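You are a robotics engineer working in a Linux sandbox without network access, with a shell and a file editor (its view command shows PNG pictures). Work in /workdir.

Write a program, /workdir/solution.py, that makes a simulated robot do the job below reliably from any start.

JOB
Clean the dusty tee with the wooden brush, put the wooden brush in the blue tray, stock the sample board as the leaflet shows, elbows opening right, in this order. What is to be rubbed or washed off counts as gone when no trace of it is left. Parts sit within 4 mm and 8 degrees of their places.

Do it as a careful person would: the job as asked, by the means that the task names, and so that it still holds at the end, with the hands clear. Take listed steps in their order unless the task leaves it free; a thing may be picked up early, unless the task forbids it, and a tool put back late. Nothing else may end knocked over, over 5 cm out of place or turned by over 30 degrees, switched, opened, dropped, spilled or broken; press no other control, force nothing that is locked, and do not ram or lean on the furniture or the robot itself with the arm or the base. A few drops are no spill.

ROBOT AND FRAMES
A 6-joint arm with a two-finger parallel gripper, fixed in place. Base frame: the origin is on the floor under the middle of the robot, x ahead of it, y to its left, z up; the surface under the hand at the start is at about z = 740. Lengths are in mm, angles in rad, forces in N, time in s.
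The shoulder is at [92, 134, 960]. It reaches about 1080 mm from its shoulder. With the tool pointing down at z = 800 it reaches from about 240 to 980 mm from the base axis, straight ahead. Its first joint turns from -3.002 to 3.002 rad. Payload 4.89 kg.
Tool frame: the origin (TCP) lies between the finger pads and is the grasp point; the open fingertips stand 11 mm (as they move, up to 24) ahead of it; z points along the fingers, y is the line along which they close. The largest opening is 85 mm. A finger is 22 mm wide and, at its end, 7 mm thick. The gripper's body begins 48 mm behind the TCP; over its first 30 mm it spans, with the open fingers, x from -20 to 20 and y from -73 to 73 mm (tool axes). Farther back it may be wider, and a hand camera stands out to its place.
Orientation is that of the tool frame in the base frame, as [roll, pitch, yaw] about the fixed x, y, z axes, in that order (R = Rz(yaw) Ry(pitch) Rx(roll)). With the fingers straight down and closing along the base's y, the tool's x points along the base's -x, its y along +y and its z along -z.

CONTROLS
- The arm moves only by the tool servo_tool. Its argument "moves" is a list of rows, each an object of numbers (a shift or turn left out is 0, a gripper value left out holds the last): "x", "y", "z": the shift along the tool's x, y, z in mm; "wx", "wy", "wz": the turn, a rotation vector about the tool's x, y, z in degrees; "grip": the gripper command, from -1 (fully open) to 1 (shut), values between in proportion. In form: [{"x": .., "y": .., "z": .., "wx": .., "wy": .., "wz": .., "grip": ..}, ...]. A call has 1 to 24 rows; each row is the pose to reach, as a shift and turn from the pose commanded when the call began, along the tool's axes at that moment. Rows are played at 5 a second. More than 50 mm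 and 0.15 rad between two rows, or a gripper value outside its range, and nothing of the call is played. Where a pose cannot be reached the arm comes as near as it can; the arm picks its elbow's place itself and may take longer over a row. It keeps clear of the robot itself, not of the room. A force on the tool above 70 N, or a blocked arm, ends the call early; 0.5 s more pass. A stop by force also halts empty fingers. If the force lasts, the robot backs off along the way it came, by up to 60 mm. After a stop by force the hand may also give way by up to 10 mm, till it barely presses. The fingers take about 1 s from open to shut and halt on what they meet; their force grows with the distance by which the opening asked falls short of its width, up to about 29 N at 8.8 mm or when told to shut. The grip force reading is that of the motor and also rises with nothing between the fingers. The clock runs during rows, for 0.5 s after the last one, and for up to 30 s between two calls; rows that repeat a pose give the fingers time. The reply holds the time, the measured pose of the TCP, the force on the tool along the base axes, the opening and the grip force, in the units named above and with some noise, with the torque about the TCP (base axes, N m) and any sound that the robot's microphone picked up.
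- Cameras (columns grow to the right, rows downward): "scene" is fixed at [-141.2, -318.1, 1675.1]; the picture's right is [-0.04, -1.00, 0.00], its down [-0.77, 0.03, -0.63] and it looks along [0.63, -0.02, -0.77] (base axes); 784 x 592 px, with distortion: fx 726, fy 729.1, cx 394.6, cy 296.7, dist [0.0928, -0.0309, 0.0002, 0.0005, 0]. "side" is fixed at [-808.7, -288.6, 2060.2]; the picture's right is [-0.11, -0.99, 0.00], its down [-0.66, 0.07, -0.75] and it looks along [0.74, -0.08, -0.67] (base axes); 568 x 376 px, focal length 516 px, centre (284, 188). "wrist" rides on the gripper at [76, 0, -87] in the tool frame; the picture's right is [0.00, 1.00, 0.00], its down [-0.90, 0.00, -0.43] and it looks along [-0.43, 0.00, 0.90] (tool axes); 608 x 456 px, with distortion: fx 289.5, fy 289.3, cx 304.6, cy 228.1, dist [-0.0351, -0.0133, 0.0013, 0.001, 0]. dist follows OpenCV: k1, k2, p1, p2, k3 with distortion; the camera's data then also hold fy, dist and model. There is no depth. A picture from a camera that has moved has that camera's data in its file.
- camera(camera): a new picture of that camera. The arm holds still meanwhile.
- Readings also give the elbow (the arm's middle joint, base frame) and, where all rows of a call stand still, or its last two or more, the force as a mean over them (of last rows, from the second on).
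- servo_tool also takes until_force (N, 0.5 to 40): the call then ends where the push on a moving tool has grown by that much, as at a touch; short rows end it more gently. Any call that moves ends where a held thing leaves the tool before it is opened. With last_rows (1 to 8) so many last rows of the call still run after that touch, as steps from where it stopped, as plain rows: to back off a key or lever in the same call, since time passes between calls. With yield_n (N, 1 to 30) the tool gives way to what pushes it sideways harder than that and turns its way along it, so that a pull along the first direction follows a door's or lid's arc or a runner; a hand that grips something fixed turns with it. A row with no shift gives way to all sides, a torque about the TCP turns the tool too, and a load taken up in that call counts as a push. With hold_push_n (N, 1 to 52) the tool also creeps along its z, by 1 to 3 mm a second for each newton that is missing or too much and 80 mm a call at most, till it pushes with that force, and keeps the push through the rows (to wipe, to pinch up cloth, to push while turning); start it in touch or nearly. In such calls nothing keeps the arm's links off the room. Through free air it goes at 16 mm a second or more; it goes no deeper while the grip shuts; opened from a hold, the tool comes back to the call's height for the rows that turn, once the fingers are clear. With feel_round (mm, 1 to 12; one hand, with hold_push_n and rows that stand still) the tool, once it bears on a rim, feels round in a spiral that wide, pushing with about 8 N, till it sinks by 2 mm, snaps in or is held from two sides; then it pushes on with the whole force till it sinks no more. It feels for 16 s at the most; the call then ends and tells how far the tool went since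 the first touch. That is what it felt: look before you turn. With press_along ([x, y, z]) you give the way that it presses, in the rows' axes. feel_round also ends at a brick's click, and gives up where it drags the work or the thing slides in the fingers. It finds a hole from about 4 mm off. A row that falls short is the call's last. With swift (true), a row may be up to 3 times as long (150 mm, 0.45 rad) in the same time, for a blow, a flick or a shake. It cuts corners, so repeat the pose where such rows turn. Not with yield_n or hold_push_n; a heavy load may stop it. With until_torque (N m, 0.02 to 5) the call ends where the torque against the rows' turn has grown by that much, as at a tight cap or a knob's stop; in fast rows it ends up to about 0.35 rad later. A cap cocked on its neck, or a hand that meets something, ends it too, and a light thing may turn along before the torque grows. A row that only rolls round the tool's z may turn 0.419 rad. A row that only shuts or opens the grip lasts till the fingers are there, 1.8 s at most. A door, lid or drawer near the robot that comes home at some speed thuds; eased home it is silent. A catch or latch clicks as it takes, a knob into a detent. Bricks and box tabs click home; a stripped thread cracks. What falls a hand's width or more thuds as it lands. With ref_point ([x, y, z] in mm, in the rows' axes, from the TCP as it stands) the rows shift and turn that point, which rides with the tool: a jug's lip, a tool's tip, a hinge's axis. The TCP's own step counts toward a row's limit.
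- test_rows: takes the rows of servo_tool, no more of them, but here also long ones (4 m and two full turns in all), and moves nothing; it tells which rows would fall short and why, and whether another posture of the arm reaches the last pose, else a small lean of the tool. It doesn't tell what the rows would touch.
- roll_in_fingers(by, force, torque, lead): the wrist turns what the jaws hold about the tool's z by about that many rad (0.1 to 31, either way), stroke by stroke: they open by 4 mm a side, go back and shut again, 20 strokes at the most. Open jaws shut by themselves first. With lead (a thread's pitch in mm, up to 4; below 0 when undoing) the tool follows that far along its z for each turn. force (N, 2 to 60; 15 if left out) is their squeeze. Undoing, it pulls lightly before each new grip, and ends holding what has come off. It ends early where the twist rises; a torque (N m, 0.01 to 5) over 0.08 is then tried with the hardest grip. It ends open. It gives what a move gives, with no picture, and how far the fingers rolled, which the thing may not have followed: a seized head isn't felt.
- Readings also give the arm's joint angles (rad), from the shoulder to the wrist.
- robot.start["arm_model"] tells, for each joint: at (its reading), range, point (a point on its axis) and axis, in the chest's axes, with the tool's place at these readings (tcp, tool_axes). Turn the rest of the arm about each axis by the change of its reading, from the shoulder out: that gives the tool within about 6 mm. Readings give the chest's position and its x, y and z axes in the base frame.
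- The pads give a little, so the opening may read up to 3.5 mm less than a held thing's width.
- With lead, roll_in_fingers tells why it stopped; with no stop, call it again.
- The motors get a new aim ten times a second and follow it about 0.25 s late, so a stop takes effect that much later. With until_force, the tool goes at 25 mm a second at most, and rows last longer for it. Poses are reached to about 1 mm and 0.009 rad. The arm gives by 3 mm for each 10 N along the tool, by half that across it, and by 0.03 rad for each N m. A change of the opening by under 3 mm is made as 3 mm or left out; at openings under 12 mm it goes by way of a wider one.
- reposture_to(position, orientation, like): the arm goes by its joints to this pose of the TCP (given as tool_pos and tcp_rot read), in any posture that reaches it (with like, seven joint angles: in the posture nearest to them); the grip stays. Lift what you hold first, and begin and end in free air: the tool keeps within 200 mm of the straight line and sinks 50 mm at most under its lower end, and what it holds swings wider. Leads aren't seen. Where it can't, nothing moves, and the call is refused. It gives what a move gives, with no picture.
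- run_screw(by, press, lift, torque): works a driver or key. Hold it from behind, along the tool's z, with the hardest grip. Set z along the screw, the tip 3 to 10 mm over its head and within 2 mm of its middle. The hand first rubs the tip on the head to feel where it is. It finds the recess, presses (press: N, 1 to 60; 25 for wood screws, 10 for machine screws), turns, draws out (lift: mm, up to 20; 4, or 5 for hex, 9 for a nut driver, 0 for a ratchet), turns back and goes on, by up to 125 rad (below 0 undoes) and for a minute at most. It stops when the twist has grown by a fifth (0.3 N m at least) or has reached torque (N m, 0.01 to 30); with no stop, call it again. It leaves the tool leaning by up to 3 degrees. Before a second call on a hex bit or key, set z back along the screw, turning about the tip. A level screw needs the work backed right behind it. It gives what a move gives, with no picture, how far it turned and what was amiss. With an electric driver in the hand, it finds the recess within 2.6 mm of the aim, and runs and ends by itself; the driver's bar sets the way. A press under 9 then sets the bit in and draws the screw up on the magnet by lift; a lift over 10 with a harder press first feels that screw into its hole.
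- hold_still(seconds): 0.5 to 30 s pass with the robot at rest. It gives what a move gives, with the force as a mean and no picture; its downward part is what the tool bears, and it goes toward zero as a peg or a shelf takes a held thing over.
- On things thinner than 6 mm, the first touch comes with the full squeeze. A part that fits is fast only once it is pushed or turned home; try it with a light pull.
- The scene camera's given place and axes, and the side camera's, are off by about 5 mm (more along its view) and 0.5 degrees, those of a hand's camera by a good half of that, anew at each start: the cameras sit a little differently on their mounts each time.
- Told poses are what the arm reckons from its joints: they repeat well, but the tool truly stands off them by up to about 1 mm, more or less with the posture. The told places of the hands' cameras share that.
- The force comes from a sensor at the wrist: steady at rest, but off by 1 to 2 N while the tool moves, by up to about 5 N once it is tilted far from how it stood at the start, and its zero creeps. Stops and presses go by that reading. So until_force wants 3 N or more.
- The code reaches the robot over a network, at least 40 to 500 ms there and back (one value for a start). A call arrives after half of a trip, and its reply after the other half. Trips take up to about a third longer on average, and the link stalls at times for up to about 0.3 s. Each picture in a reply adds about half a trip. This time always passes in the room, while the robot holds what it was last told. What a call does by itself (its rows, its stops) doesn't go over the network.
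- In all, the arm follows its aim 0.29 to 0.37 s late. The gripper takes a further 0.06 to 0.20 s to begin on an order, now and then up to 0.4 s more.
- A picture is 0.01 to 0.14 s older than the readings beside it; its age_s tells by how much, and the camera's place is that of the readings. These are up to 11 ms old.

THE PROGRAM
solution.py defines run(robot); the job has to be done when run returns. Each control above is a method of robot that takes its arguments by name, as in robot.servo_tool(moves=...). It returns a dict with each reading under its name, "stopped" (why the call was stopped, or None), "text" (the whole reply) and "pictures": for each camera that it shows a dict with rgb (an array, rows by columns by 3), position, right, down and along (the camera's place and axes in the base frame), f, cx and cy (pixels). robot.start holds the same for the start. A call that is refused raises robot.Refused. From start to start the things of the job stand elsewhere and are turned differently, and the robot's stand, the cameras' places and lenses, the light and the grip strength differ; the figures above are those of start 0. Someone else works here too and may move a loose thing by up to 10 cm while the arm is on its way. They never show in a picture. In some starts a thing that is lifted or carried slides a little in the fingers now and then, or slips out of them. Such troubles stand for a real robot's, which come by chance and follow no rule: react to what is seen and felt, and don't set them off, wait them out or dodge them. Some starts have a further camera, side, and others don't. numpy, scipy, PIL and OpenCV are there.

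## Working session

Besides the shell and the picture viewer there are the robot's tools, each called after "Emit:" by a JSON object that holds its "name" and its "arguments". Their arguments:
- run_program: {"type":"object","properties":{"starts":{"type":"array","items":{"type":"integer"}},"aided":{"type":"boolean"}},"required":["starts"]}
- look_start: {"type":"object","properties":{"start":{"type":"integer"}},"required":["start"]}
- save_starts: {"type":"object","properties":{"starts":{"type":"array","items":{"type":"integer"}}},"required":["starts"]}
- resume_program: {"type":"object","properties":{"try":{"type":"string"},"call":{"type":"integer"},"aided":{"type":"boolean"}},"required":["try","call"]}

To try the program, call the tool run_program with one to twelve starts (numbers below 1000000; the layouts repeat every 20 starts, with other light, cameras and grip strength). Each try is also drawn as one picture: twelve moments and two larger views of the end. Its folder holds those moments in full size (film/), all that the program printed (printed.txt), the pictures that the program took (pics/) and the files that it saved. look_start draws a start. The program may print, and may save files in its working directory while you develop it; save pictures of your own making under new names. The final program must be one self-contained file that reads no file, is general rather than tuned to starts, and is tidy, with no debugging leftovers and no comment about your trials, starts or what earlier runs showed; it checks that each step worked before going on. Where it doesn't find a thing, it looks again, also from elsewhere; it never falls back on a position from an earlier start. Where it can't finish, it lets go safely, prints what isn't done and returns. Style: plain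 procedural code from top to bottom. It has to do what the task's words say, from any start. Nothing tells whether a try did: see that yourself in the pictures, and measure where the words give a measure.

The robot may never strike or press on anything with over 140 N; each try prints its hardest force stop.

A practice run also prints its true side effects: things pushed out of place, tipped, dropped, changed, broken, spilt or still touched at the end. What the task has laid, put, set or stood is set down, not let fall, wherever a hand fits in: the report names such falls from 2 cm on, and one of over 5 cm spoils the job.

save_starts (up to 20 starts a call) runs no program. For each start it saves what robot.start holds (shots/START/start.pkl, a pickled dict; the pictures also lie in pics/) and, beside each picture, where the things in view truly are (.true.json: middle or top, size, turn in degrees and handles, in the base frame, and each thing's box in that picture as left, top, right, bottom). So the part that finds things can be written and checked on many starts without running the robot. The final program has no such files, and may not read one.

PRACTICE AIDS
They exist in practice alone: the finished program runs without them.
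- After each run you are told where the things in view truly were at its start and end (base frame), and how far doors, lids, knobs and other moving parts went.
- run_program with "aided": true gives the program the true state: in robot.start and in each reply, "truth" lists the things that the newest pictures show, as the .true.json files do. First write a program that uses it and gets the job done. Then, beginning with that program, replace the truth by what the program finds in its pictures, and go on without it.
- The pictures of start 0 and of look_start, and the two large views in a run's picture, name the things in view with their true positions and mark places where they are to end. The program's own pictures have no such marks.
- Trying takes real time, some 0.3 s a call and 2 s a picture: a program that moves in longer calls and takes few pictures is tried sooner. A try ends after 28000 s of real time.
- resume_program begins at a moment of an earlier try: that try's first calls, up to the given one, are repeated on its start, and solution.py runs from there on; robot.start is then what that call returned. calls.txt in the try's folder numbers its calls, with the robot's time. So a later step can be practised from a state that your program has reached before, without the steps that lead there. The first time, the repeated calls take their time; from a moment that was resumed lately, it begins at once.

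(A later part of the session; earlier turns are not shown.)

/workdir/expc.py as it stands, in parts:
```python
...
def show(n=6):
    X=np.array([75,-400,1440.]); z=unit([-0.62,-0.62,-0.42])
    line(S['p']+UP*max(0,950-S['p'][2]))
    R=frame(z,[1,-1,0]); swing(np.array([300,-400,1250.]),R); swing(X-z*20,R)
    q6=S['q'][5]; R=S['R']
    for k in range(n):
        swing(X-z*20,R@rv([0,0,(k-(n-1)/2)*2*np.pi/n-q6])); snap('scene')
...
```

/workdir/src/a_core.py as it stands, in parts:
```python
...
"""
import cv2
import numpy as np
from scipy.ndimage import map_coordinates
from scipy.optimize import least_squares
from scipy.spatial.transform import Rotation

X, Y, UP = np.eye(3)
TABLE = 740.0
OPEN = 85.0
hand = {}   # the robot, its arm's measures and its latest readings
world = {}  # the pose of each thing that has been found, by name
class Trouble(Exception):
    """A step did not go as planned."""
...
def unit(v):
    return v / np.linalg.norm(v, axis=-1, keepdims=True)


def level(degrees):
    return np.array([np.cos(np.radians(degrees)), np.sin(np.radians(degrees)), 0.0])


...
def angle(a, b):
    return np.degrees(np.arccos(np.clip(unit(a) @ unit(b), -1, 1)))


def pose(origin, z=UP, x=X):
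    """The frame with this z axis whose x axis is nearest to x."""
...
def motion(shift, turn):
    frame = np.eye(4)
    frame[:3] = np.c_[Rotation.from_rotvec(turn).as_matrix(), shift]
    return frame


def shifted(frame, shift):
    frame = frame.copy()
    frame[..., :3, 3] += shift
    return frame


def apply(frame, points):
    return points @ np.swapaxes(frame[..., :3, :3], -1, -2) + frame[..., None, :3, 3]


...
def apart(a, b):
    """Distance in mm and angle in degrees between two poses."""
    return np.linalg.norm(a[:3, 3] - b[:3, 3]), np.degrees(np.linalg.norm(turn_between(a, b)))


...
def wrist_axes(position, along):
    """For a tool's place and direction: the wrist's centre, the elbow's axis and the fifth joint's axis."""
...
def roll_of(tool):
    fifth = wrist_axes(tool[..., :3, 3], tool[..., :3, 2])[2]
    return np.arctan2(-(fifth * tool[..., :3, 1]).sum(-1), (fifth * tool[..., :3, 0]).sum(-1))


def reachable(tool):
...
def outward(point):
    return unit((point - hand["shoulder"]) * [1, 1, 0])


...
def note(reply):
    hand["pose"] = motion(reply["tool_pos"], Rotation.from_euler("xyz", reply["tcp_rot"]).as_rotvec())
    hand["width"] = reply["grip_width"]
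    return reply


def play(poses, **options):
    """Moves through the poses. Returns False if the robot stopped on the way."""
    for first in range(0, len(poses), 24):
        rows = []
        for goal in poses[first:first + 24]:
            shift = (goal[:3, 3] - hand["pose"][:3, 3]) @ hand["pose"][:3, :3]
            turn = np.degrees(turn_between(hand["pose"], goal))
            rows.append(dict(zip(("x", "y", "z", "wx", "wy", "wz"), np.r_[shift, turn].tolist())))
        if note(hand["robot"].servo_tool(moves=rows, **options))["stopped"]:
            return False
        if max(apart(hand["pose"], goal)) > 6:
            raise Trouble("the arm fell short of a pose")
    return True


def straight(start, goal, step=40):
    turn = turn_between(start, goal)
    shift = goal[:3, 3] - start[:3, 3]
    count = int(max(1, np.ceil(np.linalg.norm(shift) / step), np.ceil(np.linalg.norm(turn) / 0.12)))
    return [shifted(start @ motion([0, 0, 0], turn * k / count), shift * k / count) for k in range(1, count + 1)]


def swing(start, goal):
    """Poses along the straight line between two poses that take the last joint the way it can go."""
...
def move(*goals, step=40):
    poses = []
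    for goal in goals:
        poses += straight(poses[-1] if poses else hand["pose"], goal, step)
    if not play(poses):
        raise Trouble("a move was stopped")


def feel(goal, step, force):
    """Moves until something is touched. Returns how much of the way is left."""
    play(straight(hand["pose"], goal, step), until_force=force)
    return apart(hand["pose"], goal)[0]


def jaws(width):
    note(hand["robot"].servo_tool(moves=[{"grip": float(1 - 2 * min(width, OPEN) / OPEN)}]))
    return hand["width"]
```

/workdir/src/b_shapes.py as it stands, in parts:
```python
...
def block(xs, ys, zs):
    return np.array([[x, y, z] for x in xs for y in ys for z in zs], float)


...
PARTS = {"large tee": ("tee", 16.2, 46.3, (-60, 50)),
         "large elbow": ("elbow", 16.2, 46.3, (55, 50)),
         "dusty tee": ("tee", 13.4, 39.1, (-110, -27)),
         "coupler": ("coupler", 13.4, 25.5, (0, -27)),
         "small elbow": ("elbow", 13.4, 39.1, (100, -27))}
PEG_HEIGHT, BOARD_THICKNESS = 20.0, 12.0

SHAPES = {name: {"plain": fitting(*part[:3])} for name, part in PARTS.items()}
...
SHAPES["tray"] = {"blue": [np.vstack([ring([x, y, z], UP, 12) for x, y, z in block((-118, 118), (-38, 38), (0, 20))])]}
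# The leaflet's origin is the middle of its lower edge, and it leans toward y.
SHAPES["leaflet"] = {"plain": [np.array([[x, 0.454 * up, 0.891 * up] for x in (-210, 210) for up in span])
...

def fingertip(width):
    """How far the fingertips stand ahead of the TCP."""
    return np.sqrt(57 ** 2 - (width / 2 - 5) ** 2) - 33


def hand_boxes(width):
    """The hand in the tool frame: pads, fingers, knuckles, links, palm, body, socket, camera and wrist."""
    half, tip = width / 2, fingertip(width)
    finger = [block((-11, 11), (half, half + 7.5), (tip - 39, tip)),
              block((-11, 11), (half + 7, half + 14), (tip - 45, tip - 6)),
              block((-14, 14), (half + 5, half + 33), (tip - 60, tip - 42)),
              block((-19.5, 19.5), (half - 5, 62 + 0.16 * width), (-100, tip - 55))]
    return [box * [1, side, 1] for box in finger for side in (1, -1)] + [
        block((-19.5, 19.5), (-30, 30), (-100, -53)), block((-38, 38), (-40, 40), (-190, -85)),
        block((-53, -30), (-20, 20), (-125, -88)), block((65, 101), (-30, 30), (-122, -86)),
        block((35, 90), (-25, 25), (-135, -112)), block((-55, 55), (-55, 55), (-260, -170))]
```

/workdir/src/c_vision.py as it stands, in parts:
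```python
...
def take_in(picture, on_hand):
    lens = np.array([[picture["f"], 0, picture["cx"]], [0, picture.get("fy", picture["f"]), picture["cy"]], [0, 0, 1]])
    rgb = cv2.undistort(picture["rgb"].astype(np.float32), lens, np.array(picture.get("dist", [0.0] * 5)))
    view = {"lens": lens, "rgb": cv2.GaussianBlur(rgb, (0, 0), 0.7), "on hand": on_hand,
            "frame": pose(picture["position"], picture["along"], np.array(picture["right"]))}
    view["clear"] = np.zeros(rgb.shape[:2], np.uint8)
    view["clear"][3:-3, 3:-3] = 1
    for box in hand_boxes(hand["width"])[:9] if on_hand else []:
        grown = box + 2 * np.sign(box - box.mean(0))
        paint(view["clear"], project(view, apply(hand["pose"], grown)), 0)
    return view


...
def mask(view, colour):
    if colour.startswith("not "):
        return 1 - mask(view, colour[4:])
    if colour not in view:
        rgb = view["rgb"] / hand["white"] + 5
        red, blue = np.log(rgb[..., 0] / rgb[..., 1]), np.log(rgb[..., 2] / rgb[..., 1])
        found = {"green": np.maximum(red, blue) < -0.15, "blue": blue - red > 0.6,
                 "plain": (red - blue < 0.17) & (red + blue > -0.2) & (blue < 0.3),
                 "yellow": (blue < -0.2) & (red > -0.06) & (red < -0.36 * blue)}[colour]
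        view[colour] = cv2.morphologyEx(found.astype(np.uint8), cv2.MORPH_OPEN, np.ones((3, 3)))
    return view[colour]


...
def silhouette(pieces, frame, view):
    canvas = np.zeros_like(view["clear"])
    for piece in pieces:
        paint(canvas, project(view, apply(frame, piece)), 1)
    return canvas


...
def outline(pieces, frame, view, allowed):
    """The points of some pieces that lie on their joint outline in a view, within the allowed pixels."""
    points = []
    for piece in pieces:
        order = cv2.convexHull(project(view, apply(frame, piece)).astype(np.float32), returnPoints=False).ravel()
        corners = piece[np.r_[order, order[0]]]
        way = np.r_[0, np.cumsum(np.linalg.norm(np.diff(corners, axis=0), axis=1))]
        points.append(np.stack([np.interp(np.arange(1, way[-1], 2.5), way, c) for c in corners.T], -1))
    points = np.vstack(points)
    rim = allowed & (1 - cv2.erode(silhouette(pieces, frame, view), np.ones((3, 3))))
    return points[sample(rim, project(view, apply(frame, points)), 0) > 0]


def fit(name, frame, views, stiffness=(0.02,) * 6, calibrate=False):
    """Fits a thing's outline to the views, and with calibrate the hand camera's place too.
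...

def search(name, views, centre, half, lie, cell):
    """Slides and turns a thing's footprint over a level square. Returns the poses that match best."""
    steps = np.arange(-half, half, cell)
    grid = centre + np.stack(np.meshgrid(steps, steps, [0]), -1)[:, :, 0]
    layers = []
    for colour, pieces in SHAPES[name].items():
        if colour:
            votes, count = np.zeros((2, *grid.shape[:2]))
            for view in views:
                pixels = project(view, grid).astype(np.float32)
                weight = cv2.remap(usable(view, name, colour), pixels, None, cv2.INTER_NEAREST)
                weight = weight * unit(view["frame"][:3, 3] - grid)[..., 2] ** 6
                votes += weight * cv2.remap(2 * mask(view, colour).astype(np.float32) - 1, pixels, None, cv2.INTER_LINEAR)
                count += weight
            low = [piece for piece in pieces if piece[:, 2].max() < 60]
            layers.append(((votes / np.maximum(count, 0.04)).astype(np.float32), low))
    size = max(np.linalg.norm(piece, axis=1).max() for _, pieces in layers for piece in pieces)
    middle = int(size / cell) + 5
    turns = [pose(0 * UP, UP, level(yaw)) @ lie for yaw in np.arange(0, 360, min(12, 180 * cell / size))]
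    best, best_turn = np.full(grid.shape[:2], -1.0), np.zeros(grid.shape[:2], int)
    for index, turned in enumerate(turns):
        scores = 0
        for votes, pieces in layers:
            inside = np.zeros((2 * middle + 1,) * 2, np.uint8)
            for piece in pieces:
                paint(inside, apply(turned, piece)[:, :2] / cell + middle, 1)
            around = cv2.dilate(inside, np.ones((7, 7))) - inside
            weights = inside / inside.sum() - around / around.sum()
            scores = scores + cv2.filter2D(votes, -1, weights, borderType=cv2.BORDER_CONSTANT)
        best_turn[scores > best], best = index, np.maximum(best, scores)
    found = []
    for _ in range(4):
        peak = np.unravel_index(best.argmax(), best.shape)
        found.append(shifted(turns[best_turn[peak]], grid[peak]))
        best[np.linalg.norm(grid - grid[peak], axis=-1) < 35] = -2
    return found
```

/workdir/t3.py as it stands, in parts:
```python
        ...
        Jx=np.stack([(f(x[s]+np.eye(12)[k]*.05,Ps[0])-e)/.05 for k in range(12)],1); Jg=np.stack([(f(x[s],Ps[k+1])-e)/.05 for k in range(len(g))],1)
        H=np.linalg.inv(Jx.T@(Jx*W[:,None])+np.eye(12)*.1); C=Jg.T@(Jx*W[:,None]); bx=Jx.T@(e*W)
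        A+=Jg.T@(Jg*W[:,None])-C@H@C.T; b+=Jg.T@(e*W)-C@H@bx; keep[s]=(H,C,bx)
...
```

View /workdir/v/a.png

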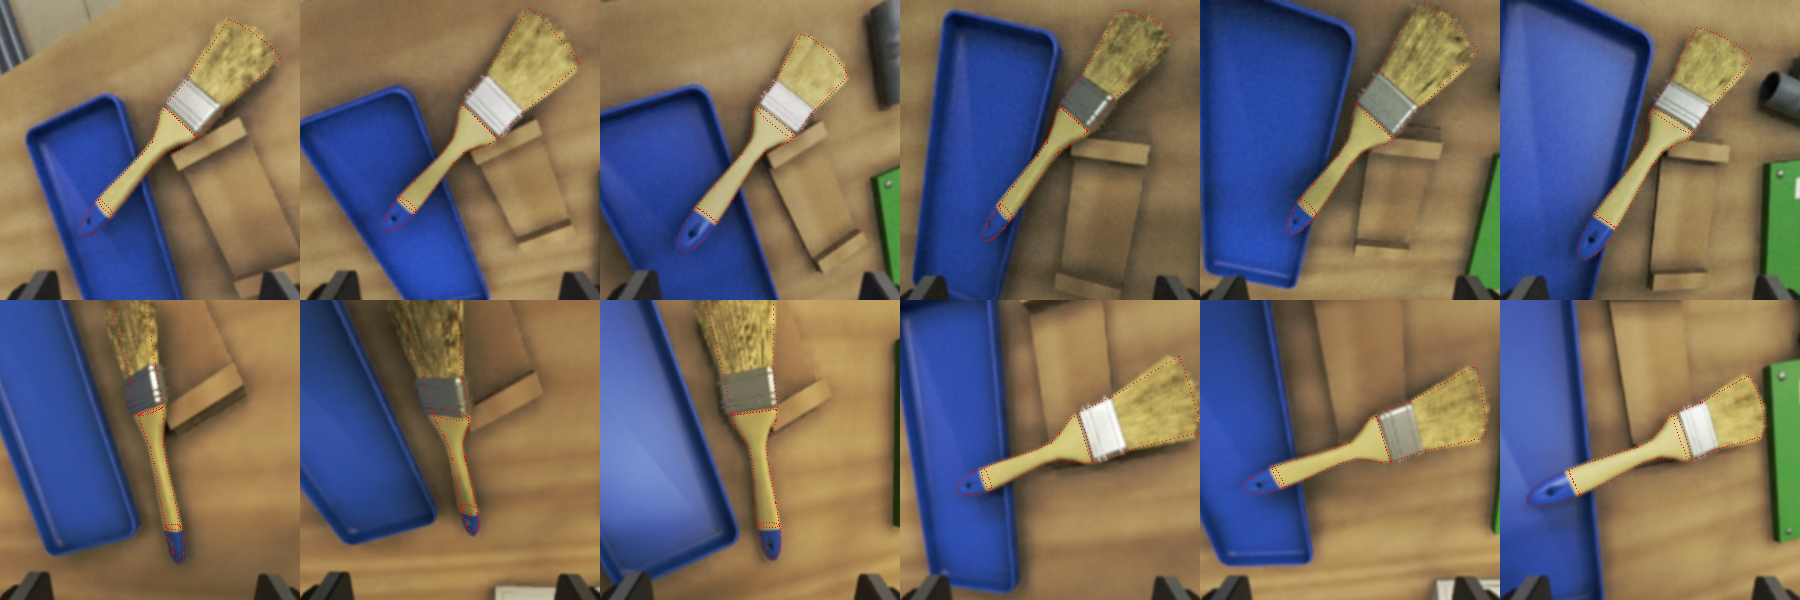

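```bash
cd /workdir && python - <<'E'
s=open('src/b_shapes.py').read()
a=s.index("# The leaflet's origin"); b=s.index('def fingertip')
s=s[:a]+'''# The leaflet's origin is the middle of its lower edge, and its prop is on the side of y.
SHAPES["leaflet"] = {"plain": [block((-210, 210), [0], (0, 20)), block((-210, 210), [0], (20, 297))],
                     None: [block((-210, 210), (0, 100), (0, 297))]}

# How each thing rests on the table, at a heading of zero.
RESTING = {name: pose(UP * (TABLE + part[1]), Y) for name, part in PARTS.items()}
RESTING.update(board=pose(UP * (TABLE + BOARD_THICKNESS)), brush=pose(UP * (TABLE + 6)), tray=pose(UP * TABLE),
               leaflet=motion(UP * TABLE, -X * np.radians(27)))

# The boxes that the hand keeps clear of, by their lowest and highest corners.
SOLIDS = {name: [piece for pieces in shape.values() for piece in pieces] for name, shape in SHAPES.items()}
SOLIDS["tray"] = [wall * side for side in ([1, 1, 1], [-1, -1, 1])
                  for wall in (block((-130, 130), (45, 51), (0, 20)), block((125, 131), (-50, 50), (0, 20)))]
SOLIDS = {name: np.array([[box.min(0), box.max(0)] for box in boxes]) for name, boxes in SOLIDS.items()}


'''+s[b:]
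s=s.replace('''        block((35, 90), (-25, 25), (-135, -112)), block((-55, 55), (-55, 55), (-260, -170))]''','''        block((35, 90), (-25, 25), (-135, -112))]''').replace('palm, body, socket, camera and wrist','palm, body, socket, camera and its bracket')
s=s.replace('''PEG_HEIGHT, BOARD_THICKNESS = 20.0, 12.0
''','''LEGS = {"tee": (-UP, X, -X), "elbow": (-UP, X), "coupler": (-UP, UP)}
TWINS = {"tee": pose(0 * UP, UP, -X), "elbow": pose(0 * UP, -X, -UP), "coupler": pose(0 * UP, -UP)}
PEG_HEIGHT, BOARD_THICKNESS = 20.0, 12.0
''')
open('src/b_shapes.py','w').write(s)
s=open('src/c_vision.py').read()
s=s.replace('def search(name, views, centre, half, lie, cell):','def search(name, views, centre, half, cell):')
s=s.replace('''    steps = np.arange(-half, half, cell)
    grid = centre + np.stack(np.meshgrid(steps, steps, [0]), -1)[:, :, 0]
''','''    steps = np.arange(-half, half, cell)
    height = RESTING[name][2, 3] + {"tray": 10, "brush": 16}.get(name, 0)
    grid = np.stack(np.meshgrid(steps + centre[0], steps + centre[1], [height]), -1)[:, :, 0]
''').replace('turns = [pose(0 * UP, UP, level(yaw)) @ lie for yaw','turns = [spun(RESTING[name], yaw) for yaw').replace('''        found.append(shifted(turns[best_turn[peak]], grid[peak]))
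''','''        found.append(shifted(turns[best_turn[peak]], grid[peak] * [1, 1, 0] + UP * 16 * (name == "brush")))
''')
open('src/c_vision.py','w').write(s)
s=open('src/a_core.py').read()
s=s.replace('''def apply(frame''','''def spun(frame, degrees):
    """The frame turned about the upright through its origin."""
    return shifted(motion(0 * UP, UP * np.radians(degrees)) @ shifted(frame, -frame[:3, 3]), frame[:3, 3])


def backed(tool, distance):
    return shifted(tool, -tool[:3, 2] * distance)


def apply(frame''').replace('import cv2\n','from functools import lru_cache\n\nimport cv2\n').replace('from scipy.optimize import least_squares\n','').replace('from scipy.ndimage','from numpy.linalg import inv, norm\nfrom scipy.ndimage')
s=s.replace('''    if not play(poses):
        raise Trouble("a move was stopped")
''','''    if not play(poses):
        raise Trouble("a move was stopped")
''').replace('''        if note(hand["robot"].servo_tool(moves=rows, **options))["stopped"]:
            return False
''','''        stopped = note(hand["robot"].servo_tool(moves=rows, **options))["stopped"]
        if hand["load"] and hand["width"] < hand["load"]["width"] - 5:
            raise Trouble(f"the {hand['load']['name']} slipped")
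        if stopped:
            return False
''')
open('src/a_core.py','w').write(s)
E
sed -i 's/np\.linalg\.norm/norm/g; s/np\.linalg\.inv/inv/g' src/*.py
cat > src/d_clear.py <<'E'


# ---------------------------------------------------------------- keeping clear

@lru_cache(None)
def hand_points(width):
    points = []
    for index, box in enumerate(hand_boxes(width)):
        low, high = box.min(0), box.max(0)
        counts = np.ceil((high - low) / (8 if index < 4 else 16)).astype(int) + 1
        grid = block(*map(np.linspace, low, high, counts))
        points.append(grid[((grid == low) | (grid == high)).any(1)])
    return np.vstack(points)


def peg_foot(name):
    return apply(world["board"], np.r_[PARTS[name][3], 0][None])[0]


def floor_gap(points):
    """How far points stay from the table and the board."""
    local = apply(inv(world["board"]), points)
    off_board = np.maximum((np.abs(local[:, :2]) - SOLIDS["board"][0, 1, :2]).max(1), local[:, 2])
    return min(points[:, 2].min() - TABLE, off_board.min())


def gap(points, skip=None, covered=None):
    """How far points stay from the pegs and the things, but for one thing and a covered peg."""
    gaps = []
    for name, (_, radius, _, _) in PARTS.items():
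        foot = peg_foot(name)
        if covered is None or norm((covered - foot)[:2]) > 5:
            beside = norm((points - foot)[:, :2], axis=1) - 0.8 * radius
            gaps.append(np.maximum(beside, points[:, 2] - foot[2] - PEG_HEIGHT).min())
    for name, frame in world.items():
        if name not in (skip, "board") and norm(points[0] - frame[:3, 3]) < (600 if name == "leaflet" else 330):
            local = apply(inv(frame), points)[:, None]
            gaps.append(np.maximum(SOLIDS[name][:, 0] - local, local - SOLIDS[name][:, 1]).max(-1).min())
    return min(gaps)


def clearance(tool, width, skip=None, covered=None):
    """How far the hand and wrist stay from things; minus infinity if the pose is not to be had."""
    points = apply(tool, hand_points(round(width)))
    if not reachable(tool) or floor_gap(points) < 1:
        return -np.inf
    centre, across, fifth = wrist_axes(tool[:3, 3], tool[:3, 2])
    joints = centre + np.array([0 * fifth, fifth * hand["knee"], fifth * hand["knee"] - across * hand["offset"]])
    return min(gap(points, skip, covered), min(gap(joints, skip), floor_gap(joints)) - 70)


def travel(goal):
    """Goes up, over and down to a pose, on the lowest way that is free for the hand and its load."""
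    start, load = hand["pose"], hand["load"]

    def free(tool):
        room = clearance(tool, hand["width"])
        if load:
            points = apply(tool @ inv(load["grasp"]), np.vstack(sum(SHAPES[load["name"]].values(), [])))
            room = min(room, gap(points), floor_gap(points))
        return room

    least = min(15, free(start), free(goal)) - 4
    for height in (860, 900, 950, 1010, 1080):
        for pull in (0, 80):
            ends = [shifted(end, UP * max(0, height - end[2, 3]) - outward(end[:3, 3]) * pull) for end in (start, goal)]
            rise, over, sink = straight(start, ends[0]), swing(*ends), straight(ends[1], goal)
            if all(free(tool) > 20 for tool in over) and all(free(tool) > least for tool in rise + sink):
                if not play(rise * (norm(ends[0] - start) > 1) + over + sink):
                    raise Trouble("the arm was stopped on its way")
                return
    raise Trouble("no free way for the arm")
E
cat > src/e_find.py <<'E'


# ---------------------------------------------------------------- finding things

FREE = (0.02,) * 6
LEVEL = (0.02, 0.02, 1e6, 1e6, 1e6, 0.02)
PIVOT = (1e6, 1e6, 1e6, 1e6, 1e6, 0.02)
LOOSE = ("tray", "brush", "large tee", "large elbow", "dusty tee", "small elbow", "coupler")


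def snapshot():
    return take_in(hand["robot"].camera(camera="wrist")["pictures"]["wrist"], True)


def look(target, offset, side=None):
    """Takes a picture of a point from about this far off, with the camera on that side of the hand."""
    if hand["width"] < OPEN - 3:
        jaws(OPEN)
    out = outward(target)
    for nearer in range(0, 400, 20):
        for higher in (0, 40, 80):
            eye = target + offset - out * nearer + UP * higher
            tool = pose(eye, target - eye, -out if side is None else side) @ motion(0 * UP, Y * np.radians(10))
            tool = shifted(tool, -tool[:3, :3] @ hand["eye"])
            if clearance(tool, OPEN) > 25:
                travel(tool)
                return snapshot()
    raise Trouble("no place to look from")


def look_closely(name):
    centre = world[name][:3, 3]
    out = outward(centre)
    height = 190 if name in PARTS else 270
    return [look(centre, UP * height + offset) for offset in (np.cross(UP, out) * 85, -out * 90, np.cross(out, UP) * 85)]


def look_around(spread=1.0):
    """Pictures of the table on both sides of the board and in front of it."""
    places = np.array([[-330, -20, 0], [-330, -190, 0], [-100, -200, 0], [120, -200, 0], [330, -170, 0], [330, -20, 0]])
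    return [look(place, UP * 380) for place in apply(world["board"], places * spread)]


def upright(frame, axis):
    """The frame tipped so that this axis of it points straight up or down."""
    now = frame[:3, :3] @ axis
    turn = np.cross(now, UP * np.sign(now[2]))
    tipped = motion(0 * UP, unit(turn + 1e-12) * np.arcsin(min(norm(turn), 1))) @ frame
    tipped[:3, 3] = frame[:3, 3]
    return tipped


def peg_under(name, frame):
    """The foot of the peg that a part stands on, or None."""
    kind, _, arm, _ = PARTS[name]
    for foot in map(peg_foot, PARTS):
        off = frame[:3, 3] - foot - UP * arm
        if norm(off[:2]) < 4.5 and abs(off[2]) < 3.2 and min(angle(frame[:3, :3] @ leg, -UP) for leg in LEGS[kind]) < 12:
            return foot
    return None


def settle(name, frame, views):
    """Fits a thing once more, exactly on the level or the peg that it seems to rest on."""
    if name in PARTS and peg_under(name, frame) is not None:
        standing = upright(frame, np.eye(3)[np.abs(frame[2, :3]).argmax()])
        standing[:3, 3] = peg_under(name, frame) + UP * PARTS[name][2]
        return fit(name, standing, views, PIVOT)[0]
    lying = upright(frame, RESTING[name][2, :3])
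    for support in (0, BOARD_THICKNESS, BOARD_THICKNESS + PEG_HEIGHT) if name in PARTS else (BOARD_THICKNESS + PEG_HEIGHT,):
        lying[2, 3] = RESTING[name][2, 3] + support
        distance, tilt = apart(lying, frame)
        if distance < 4 and tilt < (12 if name in PARTS else 7):
            return fit(name, lying, views, LEVEL)[0]
    return frame


def recognise(name, guesses, views):
    """Notes the thing at the first guess from which its outline can be fitted."""
    for guess in guesses:
        frame, share, count = fit(name, guess, views, LEVEL if name in ("tray", "leaflet") else FREE)
        if share > (0.7 if name in PARTS else 0.6) and count > 100 and TABLE - 5 < frame[2, 3] < TABLE + 90:
            world[name] = settle(name, frame, views)
            return True
    return False


def confirm(name, views):
    spins = (0, 30, -30, 60, -60, 90, -90, 135, -135, 180) if name in PARTS else (0,)
    return name in world and recognise(name, [spun(world[name], spin) for spin in spins], views)


def take_stock(views):
    """Brings all loose things up to date, and forgets those that the views do not show."""
    missing = [name for name in LOOSE if not confirm(name, views) and name != (hand["load"] or {}).get("name")]
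    for name in missing:
        world.pop(name, None)
    for name in missing:
        recognise(name, search(name, views, world["board"][:3, 3], 700, 5 if name == "tray" else 3), views)


def has_gone(name, views):
    frame, share, count = fit(name, world[name], views, LEVEL)
    return count > 100 and (share < 0.4 or apart(frame, world[name])[0] > 12)


def locate(name):
    """Measures a thing from close by. If it or a neighbour is not where it was, the table is searched again."""
    for attempt, spread in enumerate((1.0, 0.6, 1.35, None)):
        views = look_closely(name) if name in world else []
        if confirm(name, views):
            near = [other for other in LOOSE if other in world and 0 < apart(world[other], world[name])[0] < 160]
            if attempt or not any(has_gone(other, views) for other in near):
                return
        if spread:
            take_stock(views + look_around(spread))
    raise Trouble(f"the {name} is not to be found")


def find_board(views):
    """Finds the board in the given views, or else in pictures from a sweep of the arm."""
    for sweep in range(3):
        for guess in search("board", views, 400 * X, 1000, 6)[:2]:
            world["board"] = guess
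            views = [look(guess[:3, 3], UP * 400)]
            for better in search("board", views, guess[:3, 3], 300, 4)[:2]:
                world["board"], share, count = fit("board", better, views, LEVEL)
                if share > 0.6 and count > 400:
                    return
        views = [look(level(bearing) * (550 + 150 * sweep) + UP * TABLE, UP * 450) for bearing in range(-90, 91, 30)]
    raise Trouble("the board is not to be found")


def balance_colours(views):
    """Takes the board's labels and pegs for white."""
    colours = np.vstack([view["rgb"][silhouette(SHAPES["board"]["not green"], world["board"], view) & view["clear"] > 0]
                         for view in views])
    colours = colours[(colours.max(1) > 110) & (colours.max(1) < 245)]
    hand["white"] = np.median(colours / colours[:, 1:2], 0)
    for view in views:
        view["masks"].clear()


def find_leaflet(views):
    board = world["board"]
    for spread in (0.6, 1.35, None):
        guesses = search("leaflet", views, board[:3, 3] + board[:3, 1] * 170, 260, 3)
        if recognise("leaflet", [guess if guess[:3, 1] @ board[:3, 1] > 0 else spun(guess, 180) for guess in guesses], views):
            return
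        if spread:
            views = views + look_around(spread)
    raise Trouble("the leaflet is not to be found")


def survey(start):
    """Finds everything, and measures how the hand camera really sits."""
    find_board([take_in(picture, name == "wrist") for name, picture in start["pictures"].items()])
    views = look_around()
    world["board"] = fit("board", world["board"], views, LEVEL)[0]
    balance_colours(views)
    find_leaflet(views)
    right, back, _, centre = world["board"][:3].T
    for offset, side in ((-back * 30, -back), (right * 110 - back * 40, right), (-right * 110 - back * 40, -right),
                         (-back * 130, -back)):
        views.append(look(centre, UP * 230 + offset, side))
    world["board"] = fit("board", world["board"], views, LEVEL, calibrate=True)[0]
    balance_colours(views)
    take_stock(views)
    hand["table"] = np.array([frame[:3, 3] for frame in world.values()])
E
python - <<'E'
s=open('/workdir/src/c_vision.py').read()
s=s.replace('"on hand": on_hand,','"on hand": on_hand, "masks": {},').replace('if colour not in view:','if colour not in view["masks"]:').replace('view[colour] = cv2','view["masks"][colour] = cv2').replace('return view[colour]','return view["masks"][colour]')
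open('/workdir/src/c_vision.py','w').write(s)
E
cat > src/f_handle.py <<'E'


# ---------------------------------------------------------------- picking up and putting down

SLACK = 13.0    # how much wider than a thing the jaws open
RUN_UP = 55.0   # how far behind a grasp the hand sets out
LIFT = 35.0     # how far a thing goes straight up and down


def both_ways(cost, tip, along, side, width):
    """A grasp with the fingertips at a point, once with the camera on either side."""
    return [(cost, pose(tip - along * fingertip(width), along, way * side), width) for way in (1, -1)]


@lru_cache(None)
def grasps(name):
    """The ways to hold a thing: a cost, the tool's pose in the thing's frame and the width between the pads."""
    found = []
    if name == "brush":
        for cost, x, width in ((0, -12, 14), (3, -30, 17), (4, -50, 19), (5, 37, 40)):
            for pitch, roll, depth in block((0, -20, 20, -35, 35), (0, -15, 15, -30, 30) if x < 0 else [0], (4, 7)):
                turn = Rotation.from_euler("yx", [pitch, roll], degrees=True)
                tip = X * x + turn.apply(-UP) * (depth - 6 * abs(np.sin(np.radians(pitch))))
                found += both_ways(cost + abs(roll) / 10 + (7 - depth) / 2, tip, turn.apply(-UP), turn.apply(X), width)
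        return found
    kind, radius, _, _ = PARTS[name]
    for leg in LEGS[kind]:  # across a leg, leaning along it and clear of the leg next to it
        for normal in (Y, -Y):
            for lean in np.radians((-45, -35, -20, 0, 20, 30, 35, 40, 45)):
                sin, cos = np.sin(lean), np.cos(lean)
                depth = 2 if lean > 0.5 else min(8, radius - 2.5 - 11 * abs(sin))
                out = (radius + 13 + depth * sin) / cos if lean > 0 else radius + 2 + 11 * cos
                tip = leg * (4 * sin if kind == "coupler" else out) - normal * depth
                found += both_ways(1, tip, leg * sin - normal * cos, leg * cos + normal * sin, 2 * radius)
    middle = (X - UP) * 0.3 * radius * (kind == "elbow")
    for turn in np.radians(np.arange(0, 360, 22.5)):  # on the flat sides
        along = X * np.sin(turn) - UP * np.cos(turn)
        found += both_ways(0, middle + along * 10, along, np.cross(Y, along), 2 * radius)
    return found


def awkwardness(name, tool, width, frame):
    """The cost of what lies close by, where the hand takes or leaves a thing at this frame."""
    room = np.inf
    for place, opening in ((tool, width), (tool, width + SLACK), (backed(tool, 25), width + SLACK),
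                           (backed(tool, RUN_UP), OPEN), (shifted(tool, UP * LIFT), width)):
        room = min(room, clearance(place, opening, name, frame[:3, 3]))
        if room < -2:
            return np.inf
    return max(0, 7 - room) ** 2 / 2


def tilt_cost(tool):
    return (angle(tool[:3, 2], -UP) / 25) ** 2


def plan_put(name, grasp, width, goals, limit=np.inf):
    """The best of the goals for a thing in this grasp: the cost, the goal and the tool's pose."""
    options, best = [], None
    for goal, tool in zip(goals, goals @ grasp):
        if reachable(tool):
            rise = max(0, 1.5 - floor_gap(apply(tool, hand_points(round(width)))))
            if rise < 8:
                options.append((tilt_cost(tool) + rise / 2 + abs(roll_of(tool)) / 3, goal, shifted(tool, UP * rise)))
    for cost, goal, tool in sorted(options, key=lambda option: option[0]):
        if cost < limit:
            cost += awkwardness(name, tool, width, goal)
            if cost < limit:
                limit, best = cost, (cost, goal, tool)
    return best


def plan(name, frame, goals, failed=(), limit=45):
    """The best grasp and its width for bringing a thing from a frame to one of the goals, or None."""
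    options, best = [], None
    for cost, grasp, width in grasps(name):
        tool = frame @ grasp
        if reachable(tool):
            cost += 8 * sum(norm(apart(tool, other)) < 15 for other in failed)
            options.append((cost + tilt_cost(tool) + abs(roll_of(tool)) / 3, grasp, width))
    for cost, grasp, width in sorted(options, key=lambda option: option[0]):
        if cost < limit:
            cost += awkwardness(name, frame @ grasp, width, frame)
            put = cost < limit and plan_put(name, grasp, width, goals, limit - cost)
            if put:
                limit, best = cost + put[0], (grasp, width)
    return best


def pick(name, grasp, width):
    tool = world[name] @ grasp
    travel(backed(tool, RUN_UP))
    frame, share, _ = fit(name, world[name], [snapshot()], LEVEL)
    if share < 0.4 or max(apart(frame, world[name])) > 8:
        raise Trouble(f"the {name} has moved")
    jaws(width + SLACK)
    if feel(tool, 3, 5) > 3.5:
        raise Trouble(f"the fingers met something beside the {name}")
    if not width - 5 < jaws(0) < width + 4:
        raise Trouble(f"the {name} is not properly in the jaws")
    hand["load"] = {"name": name, "grasp": inv(world.pop(name)) @ hand["pose"], "width": hand["width"]}


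def release():
    name, grasp, width = hand["load"].values()
    world[name], hand["load"] = hand["pose"] @ inv(grasp), None
    jaws(width + SLACK + 2)
    move(backed(hand["pose"], RUN_UP), step=15)


def slide_on(tool):
    """Lowers a part over a peg, and feels for the peg if the socket's rim lands on it."""
    move(shifted(tool, UP * (PEG_HEIGHT + 4)))
    left = feel(tool, 1.5, 5)
    if left > 6:
        down = (-UP @ hand["pose"][:3, :3]).tolist()
        note(hand["robot"].servo_tool(moves=[{}] * 3, hold_push_n=8, feel_round=6, press_along=down))
        left = hand["pose"][2, 3] - tool[2, 3]
    if left > 6:
        raise Trouble("the part does not go on its peg")


def turn_on_peg(tool):
    """Turns the held part about the peg that it stands on, and presses it home."""
    inside = inv(hand["load"]["grasp"])[:3, 3]
    pivot = apply(hand["pose"], inside[None])[0]
    if not play([shifted(step, pivot - apply(step, inside[None])[0]) for step in swing(hand["pose"], tool)], until_force=15):
        raise Trouble("the part does not turn on its peg")
    feel(shifted(hand["pose"], -UP * 5), 1, 3)


def put(goals):
    """Brings the held thing to the handiest of some goals and lets go of it."""
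    name, grasp, width = hand["load"].values()
    best = plan_put(name, grasp, width, goals)
    if not best:
        raise Trouble(f"no way to put the {name} down")
    _, goal, tool = best
    now = hand["pose"] @ inv(grasp)
    on_peg = name in PARTS and peg_under(name, goal) is not None
    if on_peg and apart(now, goal)[0] < 4 and max(tilt_cost(tool), tilt_cost(hand["pose"])) < 0.05:
        turn_on_peg(tool)
    else:
        lift()
        travel(shifted(tool, UP * LIFT))
        if on_peg:
            slide_on(tool)
        else:
            move(shifted(tool, UP * 14))
            if feel(shifted(tool, -UP * 2), 1.5, 3) > 12:
                raise Trouble(f"something is in the way of the {name}")
    release()


def lift():
    height = max(0, min(LIFT, TABLE + 140 - hand["pose"][2, 3]))
    move(shifted(hand["pose"], UP * height), step=12)


def free_spots(name):
    """Poses for laying a thing down where the table is known to be and has the most room."""
    corners = cv2.convexHull(hand["table"][:, :2].astype(np.float32))
    low, high = corners.min(0)[0], corners.max(0)[0]
    spots = [spot for spot in block(np.arange(low[0], high[0], 15), np.arange(low[1], high[1], 15), [TABLE + 10])
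             if cv2.pointPolygonTest(corners, tuple(spot[:2]), False) >= 0 and norm(spot[:2]) < 830]
    room = lambda spot: min(gap(spot[None], name), floor_gap(spot[None] + UP * 0) if False else 1e9,
                            (np.abs(apply(inv(world["board"]), spot[None])[0, :2]) - SOLIDS["board"][0, 1, :2]).max())
    spot = max(spots, key=room) * [1, 1, 0]
    flips = [np.eye(4)] + [motion(0 * UP, UP * np.pi)] * (name in PARTS)
    return np.array([shifted(spun(RESTING[name], yaw), spot) @ flip for yaw in range(0, 360, 30) for flip in flips])


def let_go():
    """After trouble: lays down what is held, opens the jaws and backs away."""
    load = hand["load"]
    if load and hand["width"] > max(load["width"] - 12, 4):
        load["width"] = hand["width"]
        try:
            return put(free_spots(load["name"]))
        except Trouble:
            if hand["load"]:
                load["width"] = 0
                feel(shifted(hand["pose"], UP * (TABLE - hand["pose"][2, 3])), 3, 4)
    hand["load"] = None
    jaws(hand["width"] + SLACK + 2)
    if hand["pose"][2, 3] < TABLE + 130:
        play(straight(hand["pose"], backed(hand["pose"], RUN_UP), 15))


def bring(name, goals, arrived):
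    """Moves a thing until it has arrived; goals() gives the poses that will do."""
    failed, trouble = [], None
    for _ in range(12):
        locate(name)
        if arrived():
            return
        frame, targets = world[name], goals()
        way = plan(name, frame, targets, failed, 30)
        if not way and name in PARTS:
            targets = np.array([spun(goal, spin) for goal in targets[::max(1, len(targets) // 2)] for spin in range(0, 360, 15)])
            way = peg_under(name, frame) is None and plan(name, frame, targets, failed)
        if not way:
            targets = np.array([spot for spot in free_spots(name) if plan(name, spot, targets, limit=25)]).reshape(-1, 4, 4)
            way = plan(name, frame, targets, failed, 70)
        if not way:
            raise Trouble(f"no way to take hold of the {name}")
        try:
            pick(name, *way)
            put(targets)
        except Trouble as error:
            trouble = error
            failed.append(frame @ way[0])
            let_go()
    raise Trouble(f"the {name} does not get to its place ({trouble})")
E
```

```text
(no output)
```

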